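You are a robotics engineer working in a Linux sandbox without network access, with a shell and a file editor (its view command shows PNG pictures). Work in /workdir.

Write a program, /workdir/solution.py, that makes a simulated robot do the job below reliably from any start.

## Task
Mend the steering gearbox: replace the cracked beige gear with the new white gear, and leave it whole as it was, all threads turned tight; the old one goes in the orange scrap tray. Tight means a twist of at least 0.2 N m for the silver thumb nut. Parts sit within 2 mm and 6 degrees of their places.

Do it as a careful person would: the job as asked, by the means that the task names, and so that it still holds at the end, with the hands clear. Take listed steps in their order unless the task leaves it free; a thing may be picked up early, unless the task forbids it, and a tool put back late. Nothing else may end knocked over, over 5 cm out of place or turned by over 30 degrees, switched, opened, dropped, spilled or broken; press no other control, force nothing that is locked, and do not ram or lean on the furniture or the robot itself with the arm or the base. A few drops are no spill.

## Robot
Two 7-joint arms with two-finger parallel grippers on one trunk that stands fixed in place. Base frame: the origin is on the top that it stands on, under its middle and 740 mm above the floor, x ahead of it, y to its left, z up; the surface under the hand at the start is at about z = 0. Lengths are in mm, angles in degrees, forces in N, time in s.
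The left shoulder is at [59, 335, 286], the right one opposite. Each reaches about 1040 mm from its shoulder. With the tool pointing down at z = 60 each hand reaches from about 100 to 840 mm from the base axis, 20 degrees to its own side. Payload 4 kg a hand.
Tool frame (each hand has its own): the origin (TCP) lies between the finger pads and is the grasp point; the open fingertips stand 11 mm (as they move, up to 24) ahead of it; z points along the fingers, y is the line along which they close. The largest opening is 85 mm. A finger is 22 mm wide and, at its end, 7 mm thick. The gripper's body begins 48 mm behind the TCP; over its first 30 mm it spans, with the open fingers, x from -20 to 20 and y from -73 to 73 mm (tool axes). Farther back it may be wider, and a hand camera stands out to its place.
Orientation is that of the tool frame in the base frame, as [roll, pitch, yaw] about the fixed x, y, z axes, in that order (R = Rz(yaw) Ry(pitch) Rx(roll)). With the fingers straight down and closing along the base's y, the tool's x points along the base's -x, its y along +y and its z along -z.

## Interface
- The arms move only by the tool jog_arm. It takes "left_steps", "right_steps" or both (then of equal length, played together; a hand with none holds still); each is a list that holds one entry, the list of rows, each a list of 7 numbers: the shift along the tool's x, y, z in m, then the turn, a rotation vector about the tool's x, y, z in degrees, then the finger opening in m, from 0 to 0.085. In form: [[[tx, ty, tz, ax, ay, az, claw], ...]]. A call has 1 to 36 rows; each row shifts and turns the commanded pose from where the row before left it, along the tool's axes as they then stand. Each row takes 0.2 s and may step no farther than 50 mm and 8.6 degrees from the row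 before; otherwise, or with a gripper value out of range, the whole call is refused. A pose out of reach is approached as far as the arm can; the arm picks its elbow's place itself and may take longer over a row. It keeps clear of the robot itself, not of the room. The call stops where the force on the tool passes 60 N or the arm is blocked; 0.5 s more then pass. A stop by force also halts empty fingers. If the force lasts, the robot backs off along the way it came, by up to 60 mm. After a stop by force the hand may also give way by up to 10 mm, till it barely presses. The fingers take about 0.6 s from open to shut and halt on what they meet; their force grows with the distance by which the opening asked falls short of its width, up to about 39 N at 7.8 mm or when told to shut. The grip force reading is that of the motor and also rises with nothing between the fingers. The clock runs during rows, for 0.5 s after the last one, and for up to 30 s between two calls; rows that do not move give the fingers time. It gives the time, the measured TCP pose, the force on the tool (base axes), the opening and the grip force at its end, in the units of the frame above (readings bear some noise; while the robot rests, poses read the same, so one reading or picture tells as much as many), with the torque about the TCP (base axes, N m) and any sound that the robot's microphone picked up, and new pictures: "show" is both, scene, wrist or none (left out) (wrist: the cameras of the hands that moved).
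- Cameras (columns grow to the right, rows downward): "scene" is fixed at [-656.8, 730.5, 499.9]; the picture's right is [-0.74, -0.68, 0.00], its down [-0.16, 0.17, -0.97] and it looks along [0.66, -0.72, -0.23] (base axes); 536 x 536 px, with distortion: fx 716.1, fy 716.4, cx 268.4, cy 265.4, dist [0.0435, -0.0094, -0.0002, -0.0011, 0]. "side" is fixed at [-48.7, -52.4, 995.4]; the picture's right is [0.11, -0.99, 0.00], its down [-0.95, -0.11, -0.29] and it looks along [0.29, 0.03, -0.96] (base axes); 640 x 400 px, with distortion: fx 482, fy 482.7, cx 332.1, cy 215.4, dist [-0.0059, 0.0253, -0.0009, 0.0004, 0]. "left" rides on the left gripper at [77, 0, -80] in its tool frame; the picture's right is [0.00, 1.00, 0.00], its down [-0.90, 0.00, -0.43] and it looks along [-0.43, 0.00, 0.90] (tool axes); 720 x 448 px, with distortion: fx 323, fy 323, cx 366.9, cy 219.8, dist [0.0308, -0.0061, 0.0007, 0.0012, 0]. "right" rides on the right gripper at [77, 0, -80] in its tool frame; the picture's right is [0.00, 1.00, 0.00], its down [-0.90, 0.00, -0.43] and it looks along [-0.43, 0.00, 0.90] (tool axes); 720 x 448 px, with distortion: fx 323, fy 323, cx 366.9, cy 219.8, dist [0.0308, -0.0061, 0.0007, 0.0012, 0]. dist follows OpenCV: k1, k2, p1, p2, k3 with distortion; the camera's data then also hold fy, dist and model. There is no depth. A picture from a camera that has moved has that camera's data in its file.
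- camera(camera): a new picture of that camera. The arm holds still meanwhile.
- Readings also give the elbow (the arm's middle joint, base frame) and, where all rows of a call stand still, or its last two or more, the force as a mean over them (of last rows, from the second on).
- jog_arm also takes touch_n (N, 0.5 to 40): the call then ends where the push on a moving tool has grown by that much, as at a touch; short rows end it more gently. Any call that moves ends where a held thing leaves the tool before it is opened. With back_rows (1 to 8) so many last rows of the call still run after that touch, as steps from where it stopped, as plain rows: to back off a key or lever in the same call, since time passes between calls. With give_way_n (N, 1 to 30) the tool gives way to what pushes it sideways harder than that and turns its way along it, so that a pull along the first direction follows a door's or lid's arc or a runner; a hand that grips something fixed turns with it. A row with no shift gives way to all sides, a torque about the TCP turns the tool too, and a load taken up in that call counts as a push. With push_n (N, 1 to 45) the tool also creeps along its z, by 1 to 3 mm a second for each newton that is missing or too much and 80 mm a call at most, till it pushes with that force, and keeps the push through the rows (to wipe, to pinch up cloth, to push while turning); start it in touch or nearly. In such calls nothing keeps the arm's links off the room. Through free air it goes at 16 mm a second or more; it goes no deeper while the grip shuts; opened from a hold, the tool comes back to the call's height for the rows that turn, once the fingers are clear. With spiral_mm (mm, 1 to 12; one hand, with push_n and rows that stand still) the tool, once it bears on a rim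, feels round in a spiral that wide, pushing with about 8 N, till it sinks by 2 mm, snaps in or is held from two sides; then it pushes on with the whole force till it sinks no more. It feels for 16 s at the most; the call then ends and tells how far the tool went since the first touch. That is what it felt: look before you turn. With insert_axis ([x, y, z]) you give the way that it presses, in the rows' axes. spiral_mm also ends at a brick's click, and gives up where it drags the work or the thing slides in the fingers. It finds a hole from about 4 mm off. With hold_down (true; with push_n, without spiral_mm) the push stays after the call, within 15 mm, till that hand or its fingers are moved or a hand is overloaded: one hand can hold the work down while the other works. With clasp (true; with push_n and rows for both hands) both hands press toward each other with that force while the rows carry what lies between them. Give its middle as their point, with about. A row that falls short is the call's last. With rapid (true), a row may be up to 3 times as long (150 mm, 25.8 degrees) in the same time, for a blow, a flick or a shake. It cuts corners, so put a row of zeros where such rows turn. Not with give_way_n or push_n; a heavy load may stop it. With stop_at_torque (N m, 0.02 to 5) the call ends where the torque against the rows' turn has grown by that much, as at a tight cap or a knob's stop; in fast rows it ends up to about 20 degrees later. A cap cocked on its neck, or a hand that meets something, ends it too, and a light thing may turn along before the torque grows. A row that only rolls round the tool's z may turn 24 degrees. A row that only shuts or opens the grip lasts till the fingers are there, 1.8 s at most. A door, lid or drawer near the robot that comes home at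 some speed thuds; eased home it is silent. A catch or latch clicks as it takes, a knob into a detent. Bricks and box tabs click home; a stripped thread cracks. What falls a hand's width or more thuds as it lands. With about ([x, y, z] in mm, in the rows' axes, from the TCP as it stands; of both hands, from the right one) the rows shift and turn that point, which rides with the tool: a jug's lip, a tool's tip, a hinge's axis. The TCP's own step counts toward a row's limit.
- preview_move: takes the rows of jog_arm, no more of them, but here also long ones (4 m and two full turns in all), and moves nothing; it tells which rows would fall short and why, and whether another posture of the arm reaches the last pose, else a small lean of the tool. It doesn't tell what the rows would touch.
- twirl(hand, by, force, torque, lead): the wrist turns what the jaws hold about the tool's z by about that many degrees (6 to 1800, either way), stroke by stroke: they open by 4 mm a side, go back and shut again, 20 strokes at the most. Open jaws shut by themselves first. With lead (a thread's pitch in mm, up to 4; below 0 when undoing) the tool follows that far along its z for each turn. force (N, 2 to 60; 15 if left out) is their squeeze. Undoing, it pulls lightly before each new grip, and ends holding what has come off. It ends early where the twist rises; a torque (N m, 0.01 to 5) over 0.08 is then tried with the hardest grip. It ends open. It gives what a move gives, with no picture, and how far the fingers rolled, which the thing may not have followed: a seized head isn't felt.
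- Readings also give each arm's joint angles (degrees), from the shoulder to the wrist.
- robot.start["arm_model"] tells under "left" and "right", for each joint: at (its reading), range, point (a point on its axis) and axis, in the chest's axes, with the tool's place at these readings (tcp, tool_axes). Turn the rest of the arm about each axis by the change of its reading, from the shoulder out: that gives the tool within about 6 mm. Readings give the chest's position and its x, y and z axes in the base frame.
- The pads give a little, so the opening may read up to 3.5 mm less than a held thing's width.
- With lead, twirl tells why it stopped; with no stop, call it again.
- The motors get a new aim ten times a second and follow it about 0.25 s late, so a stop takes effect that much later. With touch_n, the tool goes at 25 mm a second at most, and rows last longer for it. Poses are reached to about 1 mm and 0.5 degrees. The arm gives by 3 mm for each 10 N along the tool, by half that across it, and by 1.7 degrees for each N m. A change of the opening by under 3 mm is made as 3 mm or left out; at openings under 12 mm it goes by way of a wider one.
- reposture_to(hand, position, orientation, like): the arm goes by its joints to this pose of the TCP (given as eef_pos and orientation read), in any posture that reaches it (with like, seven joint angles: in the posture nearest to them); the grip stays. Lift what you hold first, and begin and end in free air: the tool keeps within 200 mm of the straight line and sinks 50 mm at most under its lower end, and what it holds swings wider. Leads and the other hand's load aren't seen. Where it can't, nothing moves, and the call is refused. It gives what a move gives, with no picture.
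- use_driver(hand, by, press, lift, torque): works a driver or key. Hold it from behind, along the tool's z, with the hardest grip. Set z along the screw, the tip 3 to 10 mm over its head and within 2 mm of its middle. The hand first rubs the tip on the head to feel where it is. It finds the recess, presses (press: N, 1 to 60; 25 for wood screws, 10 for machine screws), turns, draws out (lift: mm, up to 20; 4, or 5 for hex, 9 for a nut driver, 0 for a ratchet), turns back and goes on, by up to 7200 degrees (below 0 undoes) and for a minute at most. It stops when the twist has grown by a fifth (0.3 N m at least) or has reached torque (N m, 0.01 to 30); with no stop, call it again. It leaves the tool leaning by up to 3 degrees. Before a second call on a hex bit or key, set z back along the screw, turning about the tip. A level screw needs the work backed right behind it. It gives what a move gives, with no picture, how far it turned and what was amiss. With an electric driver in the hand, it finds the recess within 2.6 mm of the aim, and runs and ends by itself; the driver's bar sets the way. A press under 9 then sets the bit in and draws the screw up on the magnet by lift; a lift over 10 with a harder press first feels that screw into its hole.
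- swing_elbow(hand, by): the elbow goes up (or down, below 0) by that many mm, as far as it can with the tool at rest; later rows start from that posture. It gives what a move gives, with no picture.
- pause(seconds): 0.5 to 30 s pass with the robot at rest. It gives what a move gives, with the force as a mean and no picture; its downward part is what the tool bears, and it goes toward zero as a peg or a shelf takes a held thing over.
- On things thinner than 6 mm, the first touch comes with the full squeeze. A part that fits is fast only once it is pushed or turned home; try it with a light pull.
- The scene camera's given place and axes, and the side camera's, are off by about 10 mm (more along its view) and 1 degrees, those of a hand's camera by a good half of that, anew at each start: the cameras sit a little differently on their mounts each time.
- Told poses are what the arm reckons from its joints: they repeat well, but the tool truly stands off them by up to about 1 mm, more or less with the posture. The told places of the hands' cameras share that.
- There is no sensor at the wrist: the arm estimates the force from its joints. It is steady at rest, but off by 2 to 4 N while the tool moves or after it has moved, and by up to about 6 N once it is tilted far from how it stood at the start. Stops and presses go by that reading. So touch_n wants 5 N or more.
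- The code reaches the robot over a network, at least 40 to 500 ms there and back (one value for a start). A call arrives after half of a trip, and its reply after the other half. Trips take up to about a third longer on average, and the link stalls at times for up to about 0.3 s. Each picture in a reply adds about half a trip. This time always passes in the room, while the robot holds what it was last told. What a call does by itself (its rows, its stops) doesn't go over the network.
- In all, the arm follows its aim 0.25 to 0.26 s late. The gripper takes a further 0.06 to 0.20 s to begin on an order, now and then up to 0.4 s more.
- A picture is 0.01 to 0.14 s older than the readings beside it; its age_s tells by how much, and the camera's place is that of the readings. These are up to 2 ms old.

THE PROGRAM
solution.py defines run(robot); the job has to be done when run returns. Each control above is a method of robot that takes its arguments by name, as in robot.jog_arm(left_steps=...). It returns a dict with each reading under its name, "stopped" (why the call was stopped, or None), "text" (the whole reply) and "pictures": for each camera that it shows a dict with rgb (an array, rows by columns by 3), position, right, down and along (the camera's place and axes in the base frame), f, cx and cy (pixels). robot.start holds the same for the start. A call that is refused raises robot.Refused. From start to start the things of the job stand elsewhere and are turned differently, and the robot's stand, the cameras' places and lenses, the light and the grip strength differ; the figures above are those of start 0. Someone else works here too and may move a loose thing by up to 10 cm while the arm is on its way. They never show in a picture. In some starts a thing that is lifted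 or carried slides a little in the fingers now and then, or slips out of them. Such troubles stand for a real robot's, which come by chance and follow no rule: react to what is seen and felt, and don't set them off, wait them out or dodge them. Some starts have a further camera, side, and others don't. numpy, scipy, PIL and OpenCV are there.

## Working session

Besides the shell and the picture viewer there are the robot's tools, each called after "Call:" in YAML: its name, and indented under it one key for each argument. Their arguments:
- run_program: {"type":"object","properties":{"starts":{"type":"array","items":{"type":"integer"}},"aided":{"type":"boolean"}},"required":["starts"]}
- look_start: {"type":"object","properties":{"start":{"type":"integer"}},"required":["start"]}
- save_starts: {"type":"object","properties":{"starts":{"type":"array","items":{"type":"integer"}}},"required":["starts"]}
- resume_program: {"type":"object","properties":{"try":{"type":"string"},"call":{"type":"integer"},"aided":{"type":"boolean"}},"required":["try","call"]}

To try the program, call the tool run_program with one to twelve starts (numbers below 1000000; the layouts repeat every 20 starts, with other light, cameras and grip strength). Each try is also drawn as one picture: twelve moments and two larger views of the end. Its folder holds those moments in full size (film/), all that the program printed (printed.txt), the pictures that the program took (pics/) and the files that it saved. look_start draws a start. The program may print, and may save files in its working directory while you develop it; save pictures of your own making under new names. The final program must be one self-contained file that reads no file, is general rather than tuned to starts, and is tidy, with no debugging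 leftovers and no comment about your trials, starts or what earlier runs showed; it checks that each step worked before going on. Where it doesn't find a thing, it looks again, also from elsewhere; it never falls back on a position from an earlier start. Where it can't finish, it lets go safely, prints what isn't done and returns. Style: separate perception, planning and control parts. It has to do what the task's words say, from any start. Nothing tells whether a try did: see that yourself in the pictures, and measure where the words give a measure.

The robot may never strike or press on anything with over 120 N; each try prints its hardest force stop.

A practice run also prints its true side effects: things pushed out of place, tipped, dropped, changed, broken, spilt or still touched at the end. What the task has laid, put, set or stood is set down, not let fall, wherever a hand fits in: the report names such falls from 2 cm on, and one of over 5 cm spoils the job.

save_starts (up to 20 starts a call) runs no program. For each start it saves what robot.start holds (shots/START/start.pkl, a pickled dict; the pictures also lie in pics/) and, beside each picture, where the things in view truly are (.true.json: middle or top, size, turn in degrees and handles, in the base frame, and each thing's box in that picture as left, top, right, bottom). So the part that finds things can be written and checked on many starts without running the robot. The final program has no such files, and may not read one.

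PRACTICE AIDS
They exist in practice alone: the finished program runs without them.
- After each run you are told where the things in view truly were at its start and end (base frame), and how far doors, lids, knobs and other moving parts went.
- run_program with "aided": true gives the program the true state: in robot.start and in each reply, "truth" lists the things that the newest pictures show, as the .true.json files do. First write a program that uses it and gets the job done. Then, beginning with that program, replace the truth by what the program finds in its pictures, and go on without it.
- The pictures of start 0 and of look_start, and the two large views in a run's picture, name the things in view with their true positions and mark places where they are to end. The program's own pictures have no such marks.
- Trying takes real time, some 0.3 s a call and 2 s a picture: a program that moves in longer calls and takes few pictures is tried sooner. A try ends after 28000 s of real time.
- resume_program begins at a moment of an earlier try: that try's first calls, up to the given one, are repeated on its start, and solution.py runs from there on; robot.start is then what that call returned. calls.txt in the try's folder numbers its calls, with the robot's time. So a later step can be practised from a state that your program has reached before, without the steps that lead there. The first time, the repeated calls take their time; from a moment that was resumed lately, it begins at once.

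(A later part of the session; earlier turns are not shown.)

```bash
cd /workdir && cat src/p1_perception.py; ls runs runs/008_start0; cat rec.py
```

```text
# ======================================================================================
# Perception
# ======================================================================================

MAP_CELL, MAP_TOP = 10.0, 280.0
MAP_X, MAP_Y = np.arange(-250, 751, MAP_CELL), np.arange(-800, 801, MAP_CELL)

# Greenness and warmth (log ratios of the channels), each less that of the mat.
COLOURS = {"mat": (0.0, 0.0), "white": (-0.21, 0.06), "beige": (-0.15, 0.47),
           "blue": (-0.32, -0.72), "red": (-0.62, 1.32), "orange": (-0.21, 1.2)}
NUT_TOP, HUB_TOP = 116.0, 110.0
LANDMARKS = (*((stud, NUT_TOP, NUT.marks[0][1]) for stud in STUDS),
             (OUTPUT_SHAFT, HUB_TOP, OUTPUT_GEAR.marks[0][1]))


def colour_labels(rgb):
    """For each pixel the number of its nearest colour in COLOURS, or -1 where it is dark."""
    red, green, blue = np.moveaxis(np.log(cv2.GaussianBlur(rgb, (0, 0), 0.8) + 6), -1, 0)
    traits = np.stack([green - (red + blue) / 2, red - blue, (red + blue) / 2], -1)
    mat = (traits[..., 0] > 0.12) & (green > red + 0.05) & (green > 3.5)
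    traits -= np.median(traits[mat], axis=0) if mat.mean() > 0.02 else (0.22, 0.0, 4.55)
    misfit = [(2.5 * (traits[..., 0] - g)) ** 2 + (traits[..., 1] - w) ** 2
              for g, w in COLOURS.values()]
    labels = np.argmin(misfit, axis=0)
    floor = np.where(labels == list(COLOURS).index("white"), -0.4, -1.1)
    return np.where(traits[..., 2] > floor, labels, -1)


class Mount:
    """How a camera sits off its given place: a shift and a turn in its own axes."""

    def __init__(self):
        self.error = np.zeros(6)


class View:
    """A picture, and the camera that took it."""

    def __init__(self, picture, mount, offset=0.0):
        self.picture, self.mount = picture, mount
        self.rgb = picture["rgb"].astype(np.float32)
        self.labels = colour_labels(self.rgb)
        self.given_place = np.array(picture["position"], float) - offset
        self.given_axes = Rotation.from_matrix(
            np.transpose([picture["right"], picture["down"], picture["along"]])).as_matrix()

    def camera(self, error=None):
        error = self.mount.error if error is None else error
        return (self.given_place + self.given_axes @ error[:3],
                self.given_axes @ Rotation.from_rotvec(error[3:], degrees=True).as_matrix())

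    def project(self, points, error=None):
        place, axes = self.camera(error)
        q = (points - place) @ axes
        x, y = (np.clip(q[..., i] / np.maximum(q[..., 2], 1e-3), -1.6, 1.6) for i in (0, 1))
        k1, k2, p1, p2, k3 = self.picture["dist"]
        r = x * x + y * y
        grow = 1 + r * (k1 + r * (k2 + r * k3))
        x, y = (x * grow + 2 * p1 * x * y + p2 * (r + 2 * x * x),
                y * grow + 2 * p2 * x * y + p1 * (r + 2 * y * y))
        return np.stack([self.picture["f"] * x + self.picture["cx"],
                         self.picture["fy"] * y + self.picture["cy"]], -1)

    def point_at(self, pixel, z):
        """Roughly where the ray through a pixel meets the height z."""
        place, axes = self.camera()
        flat = np.subtract(pixel, (self.picture["cx"], self.picture["cy"])) / self.picture["f"]
        ray = axes @ np.append(flat / (1 + self.picture["dist"][0] * flat @ flat), 1)
        return place + ray * (z - place[2]) / min(ray[2], -0.05)

    def shows(self, point, border=8):
        pixel = self.project(point)
        return np.all((pixel > border) & (pixel < np.subtract(self.rgb.shape[1::-1], border)), -1)

    def pixel_size(self, point):
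        place, axes = self.camera()
        return max((point - place) @ axes[:, 2], 30.0) / self.picture["f"]

    def slope_to(self, point):
        """How far from straight down the camera looks at a point."""
        sight = self.camera()[0] - point
        return np.degrees(np.arctan2(np.hypot(*sight[:2]), sight[2]))

    def mask(self, colour):
        return (self.labels == list(COLOURS).index(colour)).astype(np.float32)

    def sample(self, image, points):
        """The image's values at a table of points; zero outside the picture."""
        return cv2.remap(image, self.project(points).astype(np.float32), None, cv2.INTER_CUBIC)

    def level(self, image, middle, cells, cell):
        """The image laid on the level plane through a point, that many cells to each side."""
        return self.sample(image, middle + level_offsets(cells, cell))


def level_offsets(cells, cell):
    steps = np.arange(-cells, cells + 1) * cell
    return grid(steps, steps, [0]).reshape(len(steps), len(steps), 3)


def correlate(image, kernel):
    return cv2.matchTemplate(image.astype(np.float32), kernel.astype(np.float32), cv2.TM_CCORR)


def peak(scores, middle, cell):
    """The point with the best score, finer than a cell, and that score."""
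    index = np.unravel_index(scores.argmax(), scores.shape)
    fine = np.array(index, float)
    for axis, line in enumerate((scores[:, index[1]], scores[index[0]])):
        if 0 < index[axis] < len(line) - 1:
            a, b, c = line[index[axis] - 1:index[axis] + 2]
            fine[axis] += (a - c) / (2 * (a + c - 2 * b) - 1e-9)
    return middle + np.append((fine - len(scores) // 2) * cell, 0), scores[index]


def circle_scores(view, middle, radii, cells, cell):
    """For the points of a level square: how well edges follow circles round each, up to 1."""
    pixel = view.pixel_size(middle)
    rim = int((max(radii) + 1.5) / cell) + 1
    image = view.level(view.rgb, middle, cells + rim, cell)
    image = cv2.GaussianBlur(image, (0, 0), max(0.5, 0.5 * pixel / cell))
    dx, dy = (cv2.Sobel(image, cv2.CV_32F, *order) * pixel / cell / 8 for order in ((0, 1), (1, 0)))
    edges = ((dx + 1j * dy) ** 2).sum(-1)
    strength = np.sqrt(np.abs(edges)) + 1e-3
    edges /= strength * (strength + 12)
    offsets = level_offsets(rim, cell)
    distance, angle = np.linalg.norm(offsets, axis=-1), np.radians(2 * bearing(offsets))
    rings = [np.exp(-((distance - radius) / max(0.3, 0.7 * cell)) ** 2) for radius in radii]
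    kernel = np.mean([ring / ring.sum() for ring in rings], axis=0)
    return correlate(edges.real, kernel * np.cos(angle)) + correlate(edges.imag, kernel * np.sin(angle))


def find_circle(view, near, radii, reach):
    """The middle of level, concentric circles near a point, and how clear they are."""
    cell = max(0.2, 0.35 * view.pixel_size(near))
    return peak(circle_scores(view, near, radii, int(reach / cell), cell), near, cell)


def match_gearbox(view):
    """Finds the three nuts round a red hub, as (score, place); the place's height takes up
    what the camera is off along its view."""
    cell, reach, span = 1.5, 18, 84
    count, _, stats, middles = cv2.connectedComponentsWithStats(view.mask("red").astype(np.uint8))
    blobs = 1 + np.argsort(-stats[1:, cv2.CC_STAT_AREA])[:5]
    yaws = np.arange(0, 360, 1.5)
    spots = [*STUDS, MIDDLE, INPUT_SHAFT, OUTPUT_SHAFT]
    shifts = span + np.rint(turned(np.subtract(spots, OUTPUT_SHAFT), yaws[:, None]) / cell).astype(int)
    best = (0.0, None)
    for blob in blobs[stats[blobs, cv2.CC_STAT_AREA] >= 25]:
        for off in np.arange(-28, 29, 7):
            hub = view.point_at(middles[blob], NUT_TOP + off)
            if view.slope_to(hub) > 55:
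                continue
            nuts = ndimage.maximum_filter(circle_scores(view, hub, (12.2,), span + reach, cell), 2)
            white, red = (0.25 * cv2.blur(view.level(view.mask(c), hub, span + reach, cell), (9, 9))
                          for c in ("white", "red"))
            size = 2 * reach + 1
            scores = sum(np.lib.stride_tricks.sliding_window_view(layer, (size, size))[tuple(shifts[:, i].T)]
                         for i, layer in enumerate((nuts, nuts, nuts, white, white, 2 * red))) / 4
            yaw = scores.max(axis=(1, 2)).argmax()
            found, score = peak(scores[yaw], hub, cell)
            if score > best[0]:
                foot = Place(found, yaws[yaw]).point(np.negative(OUTPUT_SHAFT), -NUT_TOP)
                best = (score, Place(foot, yaws[yaw]))
    return best


def calibrate(views, rough):
    """Fits a hand camera's mount and the gearbox's place to pictures of the whole gearbox.
    Gives that place, or None where the pictures do not settle it."""
    mount = views[0].mount

    def landmark(values, number):
        uv, height, _ = LANDMARKS[number]
        return Place(np.append(values[6:8], 0), values[8]).point(uv, height)

    def misfit(values, sightings):
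        errors = [view.project(landmark(values, n), values[:6]) - pixel for view, n, pixel in sightings]
        return np.concatenate([*errors, 0.3 * values[:6] / (8, 8, 15, 1, 1, 1)])

    sightings = []
    for view in views:
        score, place = match_gearbox(view)
        if (score > 0.35 and np.hypot(*(place.foot - rough.foot)[:2]) < 50
                and abs(wrap(place.yaw - rough.yaw)) < 15):
            sightings += [(view, n, view.project(place.point(stud, NUT_TOP))) for n, stud in enumerate(STUDS)]
    values = np.array([*mount.error, *rough.foot[:2], rough.yaw])
    for tolerance, reach in ((2.0, 5.0), (0.5, 2.0), (0.4, None)):
        if len({view for view, _, _ in sightings}) < 3:
            return None
        fit = optimize.least_squares(misfit, values, args=(sightings,), loss="soft_l1", f_scale=tolerance)
        values = fit.x
        mount.error = values[:6]
        if reach:
            circles = [(view, n, *find_circle(view, landmark(values, n), radii, reach))
                       for view in views for n, (_, _, radii) in enumerate(LANDMARKS)
                       if view.shows(landmark(values, n), 25)]
            sightings = [(view, n, view.project(point)) for view, n, point, score in circles if score > 0.35]
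    if (np.hypot(*fit.fun[:-6].reshape(-1, 2).T) < 1.5).sum() < 9:
        return None
    return Place(np.append(values[6:8], 0), values[8])


def outline_distance(kind, uv):
    """How far points (u, v) lie outside a part's outline."""
    gaps = []
    for a, b, radius in kind.outline:
        along, offset = np.subtract(b, a), uv - np.array(a)
        share = np.clip(offset @ along / max(along @ along, 1e-9), 0, 1)
        gaps.append(np.linalg.norm(offset - share[..., None] * along, axis=-1) - radius)
    return np.min(gaps, axis=0)


def spot_part(view, kind, near, reach):
    """Patches with a thing's colour and outline that lie on the mat, as (score, place)."""
    cell = 1.5 if kind.is_round else 2.5
    rim, cells = int((kind.radius + 14) / cell), int(reach / cell)
    face = np.array([*near[:2], kind.outline_height])
    own, mat = (view.level(view.mask(c), face, cells + rim, cell) for c in (kind.colour, "mat"))
    yaws = np.zeros(1) if kind.is_round else np.arange(0, 360, 4.0)
    scores = []
    for yaw in yaws:
        gap = outline_distance(kind, turned(level_offsets(rim, cell)[..., :2], -yaw))
        inside, around = (m / m.sum() for m in (gap < -2, (gap > 3) & (gap < 12)))
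        scores.append(correlate(own, inside - around) * np.minimum(1, 0.3 + correlate(mat, around)))
    best_yaw, scores = np.argmax(scores, axis=0), np.max(scores, axis=0)
    tops = np.argwhere((scores > 0.25) & (scores == ndimage.maximum_filter(scores, 15)))
    spots = [(scores[i, j], Place(np.append(face[:2] + (np.array([i, j]) - cells) * cell, 0),
                                  yaws[best_yaw[i, j]])) for i, j in tops]
    return sorted(spots, key=lambda spot: -spot[0])[:6]


def measure_part(view, kind, guess, reach):
    """A part's exact place near a guess, from the circles on its top, as (score, place)."""
    if kind.is_round:
        top, score = find_circle(view, guess.point(MIDDLE, kind.height), kind.marks[0][1], reach)
        return score, Place(top - (0, 0, kind.height), guess.yaw)
    cell, swing, turns = 0.3, 40, np.arange(-6, 6.1, 0.15)
    cells = int(reach / cell)
    scores = []
    for uv, radii in kind.marks:
        mark = guess.point(uv, kind.height)
        if view.shows(mark, 15):
            shifts = turned(uv, guess.yaw + turns) - turned(uv, guess.yaw)
            windows = np.lib.stride_tricks.sliding_window_view(
                circle_scores(view, mark, radii, cells + swing, cell), (2 * cells + 1,) * 2)
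            scores.append(windows[tuple(swing + np.rint(shifts / cell).astype(int).T)])
    if len(scores) < 2:
        return 0.0, guess
    scores = np.sum(scores, axis=0) / max(3, len(scores))
    turn = scores.max(axis=(1, 2)).argmax()
    foot, score = peak(scores[turn], guess.foot, cell)
    return score, Place(foot, guess.yaw + turns[turn])


def ring_colours(view, foot, radius, height, angles):
    spokes = turned(np.outer(radius + np.linspace(-0.8, 0.8, 5), (1, 0))[:, None], angles)
    return view.sample(view.rgb, foot + np.insert(spokes, 2, height, axis=-1)).mean(0)


def teeth_phase(view, foot, ring):
    """The bearing of one tooth in a ring, and how plainly the ring shows, up to 1."""
    number, radius, height = ring
    angles = np.arange(0, 360, 0.75)
    tint = np.median(ring_colours(view, foot, 19, 8, angles), axis=0)
    if ring is WHEEL:
        tint -= 0.8 * np.median(ring_colours(view, foot, 31, 8, angles), axis=0)
    shade = ring_colours(view, foot, radius, height, angles) @ tint
    shade -= ndimage.uniform_filter1d(shade, round(len(angles) / number), mode="wrap")
    wave = np.mean(shade * np.exp(1j * np.radians(number * angles)))
    return np.degrees(np.angle(wave)) / number, np.sqrt(2) * abs(wave) / (shade.std() + 1e-6)


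def gear_yaw(view, kind, place):
    """A gear's yaw by its teeth, and how plainly its wheel shows."""
    tooth, plainness = teeth_phase(view, place.foot, WHEEL)
    gaps = tooth + (np.arange(WHEEL_TEETH) + 0.5) * 360 / WHEEL_TEETH
    misfit = 0.002 * np.abs(wrap(gaps - place.yaw))
    if PINION in kind.teeth:
        misfit += np.abs(wrap(gaps - teeth_phase(view, place.foot, PINION)[0], 360 / PINION_TEETH))
    return wrap(gaps[misfit.argmin()]), plainness


def recognise(view, kind, near, reach, others=()):
    """The place of a thing that stands plainly on the mat near a point, away from the
    places of others like it, or None."""
    found = []
    for likeness, place in spot_part(view, kind, near, reach):
        if any(np.hypot(*(place.foot - other.foot)[:2]) < 12 for other in others):
            continue
        if not kind.marks:
            sure = likeness > 0.7 and all(view.shows(place.point(end, kind.height), 45)
                                          for stroke in kind.outline for end in stroke[:2])
        else:
            score, place = measure_part(view, kind, place, 5)
            sure = score > 0.45
        if sure and kind.teeth:
            place.yaw, plainness = gear_yaw(view, kind, place)
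            sure = plainness > 0.35
        if sure:
            found.append(place)
    return min(found, key=lambda place: np.hypot(*(place.foot - near)[:2]), default=None)


def likely_spots(views, kind):
    """Points on the mat where pictures show something like a thing, the likeliest first."""
    spots = [spot for view in views
             for spot in spot_part(view, kind, view.camera()[0], min(550, 1.3 * view.camera()[0][2]))]
    points = np.array([place.foot for _, place in spots]).reshape(-1, 3)
    weights = np.array([score for score, _ in spots]) ** 3
    together = np.linalg.norm(points[:, None] - points, axis=-1) < 25 + kind.radius / 2
    votes, chosen = together @ weights, []
    for i in np.argsort(-votes - weights):
        if not together[i, chosen].any():
            chosen.append(i)
    return list(points[chosen])


def heights_over_mat(views):
    """A map of how high things may stand: up to where some line of sight reaches the mat."""
    cells = grid(MAP_X, MAP_Y, [0])
    heights = np.zeros(len(cells))
    standing = np.arange(len(cells))
    mats = [cv2.erode(view.mask("mat"), np.ones((3, 3))) for view in views]
    for z in np.arange(0, MAP_TOP, MAP_CELL):
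        for view, mat in zip(views, mats):
            if len(standing):
                standing = standing[view.sample(mat, cells[standing][None] + (0, 0, z))[0] < 0.5]
        heights[standing] = z + MAP_CELL
    return heights.reshape(len(MAP_X), len(MAP_Y))


runs:
002_start0
003_start0
004_start0
005_start0
006_start0
007_start11
007_start18
007_start3
007_start9
008_start0
008_start1
008_start18
008_start3

runs/008_start0:
calls.txt
film
film.png
log.pkl
pics
printed.txt
solution.py
trace.txt
import pickle,cv2,numpy as np
def load(run):
    f=open(f'/workdir/runs/{run}/log.pkl','rb'); out=[]
    while True:
        try: name,kw,rep=pickle.load(f)
        except (EOFError,pickle.UnpicklingError): return out
        for p in (rep.get('pictures') or {}).values(): p['rgb']=cv2.imdecode(p['rgb'],1)
        out.append((name,kw,rep))
def shots(run):
    """(call number, camera, picture, state, truth)"""
    out=[]; st=None
    for n,(name,kw,rep) in enumerate(load(run)):
        if 'left_eef_pos' in rep: st=rep
        for c,p in (rep.get('pictures') or {}).items(): out.append((n,c,p,st,rep.get('truth')))
    return out
if __name__=='__main__':
    import sys; from mont import mont
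    S=[s for s in shots(sys.argv[1]) if s[0]>0]
    if len(sys.argv)>4: S=[s for s in S if s[0] in map(int,sys.argv[4:])]
    mont([s[2]['rgb'][...,::-1].copy() for s in S],int(sys.argv[2]),'/workdir/v/a.png',int(sys.argv[3]),[f'{s[0]} {s[1]}' for s in S])
```

```bash
cd /workdir && sed -n '1,2000p' runs/008_start0/trace.txt | grep -n "" | sed -n '1180,1420p' | cut -c1-200
```

```text
(no output)
```

```bash
cd /workdir && wc -l runs/008_start0/trace.txt; grep -n "slide nut\|twists\|pull" runs/008_start0/trace.txt | cut -c1-160 | head -40; awk '/^#44[0-9] |^#4[5-9][0-9] /' runs/008_start0/trace.txt | cut -c1-220; cat mk.sh; head -50 devlib.py; cat e5.py
```

```text
907 runs/008_start0/trace.txt
101:    pull 0.9 3.3
167:    pull 1.0 3.5
239:    pull 1.2 3.7
473:    slide nut 3 0 -0.3
476:    pull 13.2 0.0
528:    twists -0.21444492926723216 [-0.03 -0.01  0.07  0.05  0.08 -0.01  0.03 -0.09 -0.13 -0.18 -0.02]
548:    twists -0.3361033540808918 [ 0.   -0.05 -0.04  0.05  0.09  0.1   0.04  0.04  0.01 -0.03  0.08]
565:    twists -0.4577690511211807 [ 0.03  0.03  0.02 -0.    0.    0.14  0.15  0.05  0.05  0.    0.05]
580:    twists -0.5647115563069626 [0.1  0.11 0.03 0.03 0.09 0.23 0.31 0.21 0.13]
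602:    slide nut 2 0 -0.5
605:    pull 8.1 0.0
658:    twists -0.20860092997728716 [0.02 0.09 0.12 0.17 0.16 0.05 0.11 0.16 0.2  0.16 0.13]
677:    twists -0.5533226673176493 [-0.04  0.05  0.   -0.01 -0.   -0.03  0.06  0.04 -0.03  0.1  -0.09]
693:    twists -0.6952700206308883 [-0.03 -0.07 -0.01 -0.   -0.04 -0.06 -0.11  0.1   0.02  0.    0.01]
710:    twists -0.856099475417361 [-0.04 -0.06  0.02 -0.01  0.   -0.   -0.13 -0.15 -0.11  0.08 -0.08]
726:    twists -0.9733129709165284 [0.04 0.14 0.16 0.2  0.16 0.18 0.12 0.25 0.34 0.28 0.29]
753:    slide nut 1 0 -0.5
756:    pull 6.1 0.0
814:    twists -0.21667587812833008 [ 0.22  0.2   0.21  0.14  0.12  0.04 -0.02  0.05  0.1   0.01  0.09]
830:    twists -0.3475033936044499 [ 0.06  0.03  0.12  0.17  0.12  0.06  0.16 -0.01  0.05  0.01  0.12]
856:    twists -1.0850053328453908 [0.06 0.12 0.12 0.19 0.24 0.15 0.07 0.16 0.15 0.21 0.04]
872:    twists -1.2380526465021569 [0.03 0.02 0.01 0.18 0.13 0.19 0.12 0.02 0.06 0.2  0.23]
889:    twists -1.4044420202359873 [-0.02 -0.06  0.01 -0.02  0.02  0.   -0.08  0.01 -0.06 -0.09 -0.11]
902:    twists -1.6783280002354057 [ 0.04  0.09  0.05 -0.07  0.12  0.26  0.17  0.05]
#440 812 r n13  p[200.2,-94.2,130.7] o[-0.2,0.0,-166.7] F[1.0,-1.5,-0.8] Tz0.2 w35.3 q[3,44,-87,130,54,60,71]  
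#441 812 r n1  p[199.7,-95.0,130.8] o[0.1,0.2,-166.6] F[1.4,-1.1,-0.6] Tz0.19 w35.3 q[3,44,-87,130,53,60,71]  
#442 813 r n1  p[199.7,-94.7,131.7] o[0.1,0.2,-166.7] F[1.0,-1.3,-1.5] Tz0.18 w35.3 q[3,44,-87,130,53,60,71]  
#443 814 r n1  p[199.9,-94.0,132.0] o[0.3,-0.2,-166.7] F[1.1,0.8,-1.4] Tz0.22 w24.7 q[3,44,-87,130,53,61,72]  
#444 818 r n12 {'stop_at_torque': 0.3} p[199.8,-94.3,130.9] o[0.1,-0.1,-74.8] F[0.3,-1.1,-0.2] Tz0.19 w24.7 q[115,24,73,134,-34,44,-93]  
#445 822 r n13  p[199.5,-94.6,130.6] o[-0.1,-0.1,-166.7] F[0.7,-2.4,-1.2] Tz0.03 w35.3 q[3,40,-83,130,50,56,75]  
#446 823 r n1  p[199.4,-94.6,130.6] o[0.0,-0.1,-166.7] F[1.5,-1.4,-1.6] Tz0.05 w35.3 q[3,40,-83,130,50,56,75]  
#447 824 r n1  p[199.2,-94.3,130.5] o[0.0,-0.1,-166.5] F[0.2,-0.3,-1.2] Tz0.03 w24.7 q[3,40,-83,130,50,56,76]  
#448 828 r n12 {'stop_at_torque': 0.3} p[199.9,-95.0,129.6] o[0.1,-0.1,-75.4] F[3.0,-3.6,-0.7] Tz0.01 w24.7 q[120,33,86,134,-44,52,-80]  
#449 833 r n13  p[200.1,-94.5,129.2] o[0.0,-0.1,-165.8] F[0.9,-2.5,-1.9] Tz0.03 w35.3 q[3,47,-89,130,56,63,69]  
#450 834 r n1  p[199.8,-94.1,130.0] o[0.1,0.0,-166.7] F[0.5,-1.6,-1.7] Tz-0.03 w35.3 q[3,47,-89,130,55,63,69]  
#451 835 r n1  p[199.7,-94.1,129.5] o[0.1,0.0,-166.8] F[-0.7,0.0,-1.5] Tz-0.01 w24.7 q[3,47,-89,130,55,63,68]  
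#452 840 r n12 {'stop_at_torque': 0.3} p[199.8,-94.5,128.8] o[0.1,0.2,-74.6] F[1.0,-2.2,0.8] Tz0.0 w24.7 q[118,31,82,134,-42,50,-82]  
#453 845 r n13  p[199.6,-94.5,128.5] o[-0.1,0.0,-166.6] F[0.5,-1.1,-0.4] Tz0.03 w35.3 q[3,46,-88,131,55,62,70]  
#454 846 r n1  p[199.6,-94.8,128.6] o[-0.1,0.0,-166.7] F[1.0,-1.0,-1.0] Tz0.01 w35.3 q[3,46,-88,131,55,62,69]  
#455 847 r n1  p[199.5,-94.4,128.7] o[-0.1,0.0,-166.7] F[-0.2,-0.7,-0.6] Tz0.02 w24.7 q[3,46,-88,131,55,62,69]  
#456 852 r n12 {'stop_at_torque': 0.3} p[199.7,-94.7,127.4] o[0.1,-0.1,-74.7] F[0.1,-1.7,-1.3] Tz0.15 w24.7 q[119,35,87,134,-45,54,-77]  
#457 856 r n13  p[199.7,-93.9,127.4] o[-0.1,-0.2,-166.7] F[1.0,-2.3,-1.0] Tz0.19 w35.3 q[4,44,-85,131,53,59,72]  
#458 856 r n1  p[200.0,-95.1,128.2] o[0.1,-0.1,-167.0] F[1.0,-1.7,-1.2] Tz0.18 w35.3 q[3,44,-85,130,53,59,72]  
#459 857 r n1  p[199.2,-94.2,128.1] o[0.1,-0.2,-166.5] F[0.3,-1.6,-0.7] Tz0.16 w35.3 q[4,44,-85,130,53,59,72]  
#460 858 r n1  p[199.3,-94.3,128.1] o[0.1,-0.2,-166.5] F[0.4,-1.8,-0.8] Tz0.16 w35.3 q[4,44,-85,130,53,59,72]  
#461 859 r n1  p[200.0,-95.2,127.9] o[-0.1,0.3,-167.0] F[1.4,-2.4,0.2] Tz0.15 w35.3 q[3,43,-85,131,54,59,71]  
#462 860 r n1  p[200.8,-94.2,129.1] o[-0.2,0.3,-167.0] F[0.0,-1.2,0.0] Tz0.12 w35.3 q[3,43,-86,131,53,59,72]  
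#463 861 r n1  p[200.1,-94.0,129.1] o[-0.1,0.3,-166.5] F[-1.5,-1.2,1.0] Tz0.16 w24.7 q[3,43,-86,131,53,59,72]  
#464 864 r n12 {'stop_at_torque': 0.3} p[199.8,-93.9,127.8] o[0.2,0.0,-74.9] F[1.3,-3.1,-0.6] Tz0.07 w24.7 q[118,29,79,134,-40,48,-85]  
#465 869 r n13  p[200.1,-93.8,127.7] o[0.1,0.2,-166.4] F[0.4,-0.4,-1.3] Tz0.13 w35.3 q[4,46,-88,131,55,62,69]  
#466 870 r n1  p[200.0,-94.1,127.5] o[0.3,0.3,-166.6] F[1.0,-1.3,-0.5] Tz0.16 w35.3 q[4,46,-88,131,55,62,69]  
#467 871 r n1  p[200.2,-94.1,127.6] o[-0.1,0.0,-166.6] F[1.2,-1.2,-0.2] Tz0.12 w24.7 q[3,47,-88,131,55,62,69]  
#468 872 r n12 {'stop_at_torque': 0.3} p[200.4,-94.4,126.5] o[-0.1,0.0,140.8] F[2.0,-1.6,-0.5] Tz-0.15 w24.7 q[11,25,-62,131,35,42,43] stopped in row 4 (right hand): the torque grew by the amount asked; the commanded pos
#469 874 r n4  p[200.0,-94.4,126.6] o[0.0,0.1,-165.5] F[1.0,-0.6,-1.1] Tz0.17 w35.3 q[5,36,-78,131,48,52,80]  
#470 875 r n1  p[199.5,-94.4,127.7] o[0.0,0.1,-166.7] F[0.3,-1.7,-2.1] Tz0.17 w35.3 q[5,36,-78,131,47,51,80]  
#471 876 r n1  p[199.2,-94.2,127.9] o[0.0,0.1,-166.7] F[-0.3,-1.4,-0.8] Tz0.17 w24.7 q[5,36,-78,131,47,51,80]  
#478 883 r n2  p[199.2,-94.1,127.4] o[0.0,0.0,-170.2] F[1.6,-2.1,-1.2] Tz0.32 w24.7 q[5,35,-76,131,47,51,77]  
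#483 888 r n2  p[198.8,-94.4,126.9] o[0.0,-0.1,-174.3] F[0.9,-0.2,-2.8] Tz0.28 w24.7 q[5,35,-76,131,46,50,74]  
#488 894 r n2  p[198.7,-94.4,127.0] o[0.0,-0.1,-178.1] F[-0.9,0.2,-0.5] Tz0.37 w24.5 q[6,34,-74,131,45,49,71]  
#493 899 r n2  p[199.1,-94.2,127.1] o[0.1,-0.2,177.8] F[-0.4,-3.2,0.6] Tz0.44 w24.5 q[6,33,-73,131,44,48,69]  
#498 905 r n2  p[198.9,-94.2,127.0] o[0.1,-0.3,173.8] F[0.7,-2.0,-0.6] Tz0.28 w24.7 q[6,32,-72,131,43,48,66]  
#!/bin/bash
cat devlib.py $1 > solution.py
import numpy as np, cv2, pickle, os, time
from scipy.spatial.transform import Rotation as Rot
def down(yaw):
    """tool pointing down; yaw = azimuth of the tool's x (camera side)"""
    c,s=np.cos(np.radians(yaw)),np.sin(np.radians(yaw))
    return np.array([[c,s,0],[s,-c,0],[0,0,-1.]])
def tip(w): return 10.8+np.sqrt(57.15**2-(37.6-(85-w)/2)**2)-43.04
class Dev:
    def __init__(s,robot,h='left'):
        s.r=robot; s.h=h; s.last=robot.start; s.claw=min(85,robot.start[h+'_gripper_width']); s.pics=[]; s.sync()
        if robot.start[h+'_grip_force']>10: s.claw=0
    def pose(s):
        h=s.h
        return np.array(s.last[h+'_eef_pos'],float), Rot.from_euler('xyz',s.last[h+'_orientation'],degrees=True).as_matrix()
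    def sync(s): s.cmd=s.pose()
    def yaw(s): R=s.cmd[1]; return np.degrees(np.arctan2(R[1,0],R[0,0]))
    def rows(s,p1,R1=None,step=40,astep=8):
        p0,R0=s.cmd
        if R1 is None: R1=R0
        p1=np.array(p1,float)
        rv=Rot.from_matrix(R0.T@R1).as_rotvec()
        n=max(1,int(np.ceil(max(np.linalg.norm(p1-p0)/step,np.degrees(np.linalg.norm(rv))/astep))))
        out=[];R=R0
        for i in range(n):
            out.append([*(R.T@(p1-p0)/n/1000),*np.degrees(rv/n),s.claw/1000]); R=R@Rot.from_rotvec(rv/n).as_matrix()
        return out
    def jog(s,rows,**k):
        rows=[[float(x) for x in r] for r in rows]
        for i in range(0,len(rows),36):
            s.last=s.r.jog_arm(**{s.h+'_steps':[rows[i:i+36]]},**k)
            p,R=s.cmd
            for r in rows[i:i+36]:
                p=p+R@np.array(r[:3])*1000; R=R@Rot.from_rotvec(r[3:6],degrees=True).as_matrix()
            s.cmd=p,R
            if s.last['stopped'] or 'push_n' in k or 'give_way_n' in k or np.linalg.norm(s.pose()[0]-p)>6: s.sync()
            if s.last['stopped']: break
        return s.last
    def move(s,p,yaw=None,claw=None,step=40,astep=8,still=0,**k):
        if claw is not None: s.claw=claw
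        R=None if yaw is None else (down(yaw) if np.isscalar(yaw) else yaw)
        s.jog(s.rows(p,R,step,astep)+[[0,0,0,0,0,0,s.claw/1000]]*still,**k); s.say('move %s'%np.round(p,1)); return s.last
    def rel(s,d,**k): return s.move(s.cmd[0]+d,**k)
    def roll(s,a,dz=0,astep=20,still=0,**k):
        n=int(np.ceil(abs(a)/astep))
        s.jog([[0,0,dz/n/1000,0,0,a/n,s.claw/1000]]*n+[[0,0,0,0,0,0,s.claw/1000]]*still,**k); s.say('roll %s'%a)
    def grip(s,w,n=1,**k):
        s.claw=w; s.jog([[0,0,0,0,0,0,w/1000]]*n,**k); s.say('grip %s'%w)
    def F(s): return np.array(s.last[s.h+'_ft_force'])
    def say(s,tag):
        l=s.last;h=s.h
def run(robot):
    d=Dev(robot)
    def strokes(n,z,a=270,**k):
        for i in range(n):
            m=12
            rows=[[0,0,0,0,0,0,0]]+[[0,0,a/360/m/1000,0,0,a/m,0]]*m+[[0,0,0,0,0,0,.034]]
            dz=d.pose()[0][2]-z; z-=a/360
            d.jog(rows+[[0,0,dz/m/1000*0.7,0,0,-a/m,.034]]*m,**k); d.claw=34; d.say('stroke')
            if d.last['stopped']: return True
    d.grip(36); d.move([232,62,132],340); d.roll(-90); d.fine([232,62,132])
    strokes(6,132); d.truth('nut'); d.grip(0)
    for i in range(26):
        d.roll(10,0.028,still=2)
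        if i%3==2: d.truth('nut')
    print(d.last['text'])
    d.grip(36); d.truth('nut')
    d.move([232,62,175]); d.move([300,150,175],180); d.fine([300,150,31]); d.grip(0); d.move([300,150,175]); d.move([168,62,175],300); d.roll(-120); d.fine([168,62,150]); d.rel([0,0,-20],step=2,touch_n=6); d.truth('nut')
    d.jog([[0,0,0,0,0,20,0]]*13,push_n=5); d.say('pushturn'); d.grip(34); d.roll(-260); d.truth('nut')
    strokes(9,136,stop_at_torque=0.3); d.truth('nut'); d.claw=0
    d.grip(0,3)
    for i in range(4): d.roll(3,still=2)
    d.truth('nut')
    d.grip(36); d.move([168,62,128],270)
    d.last=robot.twirl(hand='left',by=90,torque=0.4,lead=1.0); print(d.last['text'][-300:]); d.say('twirl'); d.truth('nut')
```

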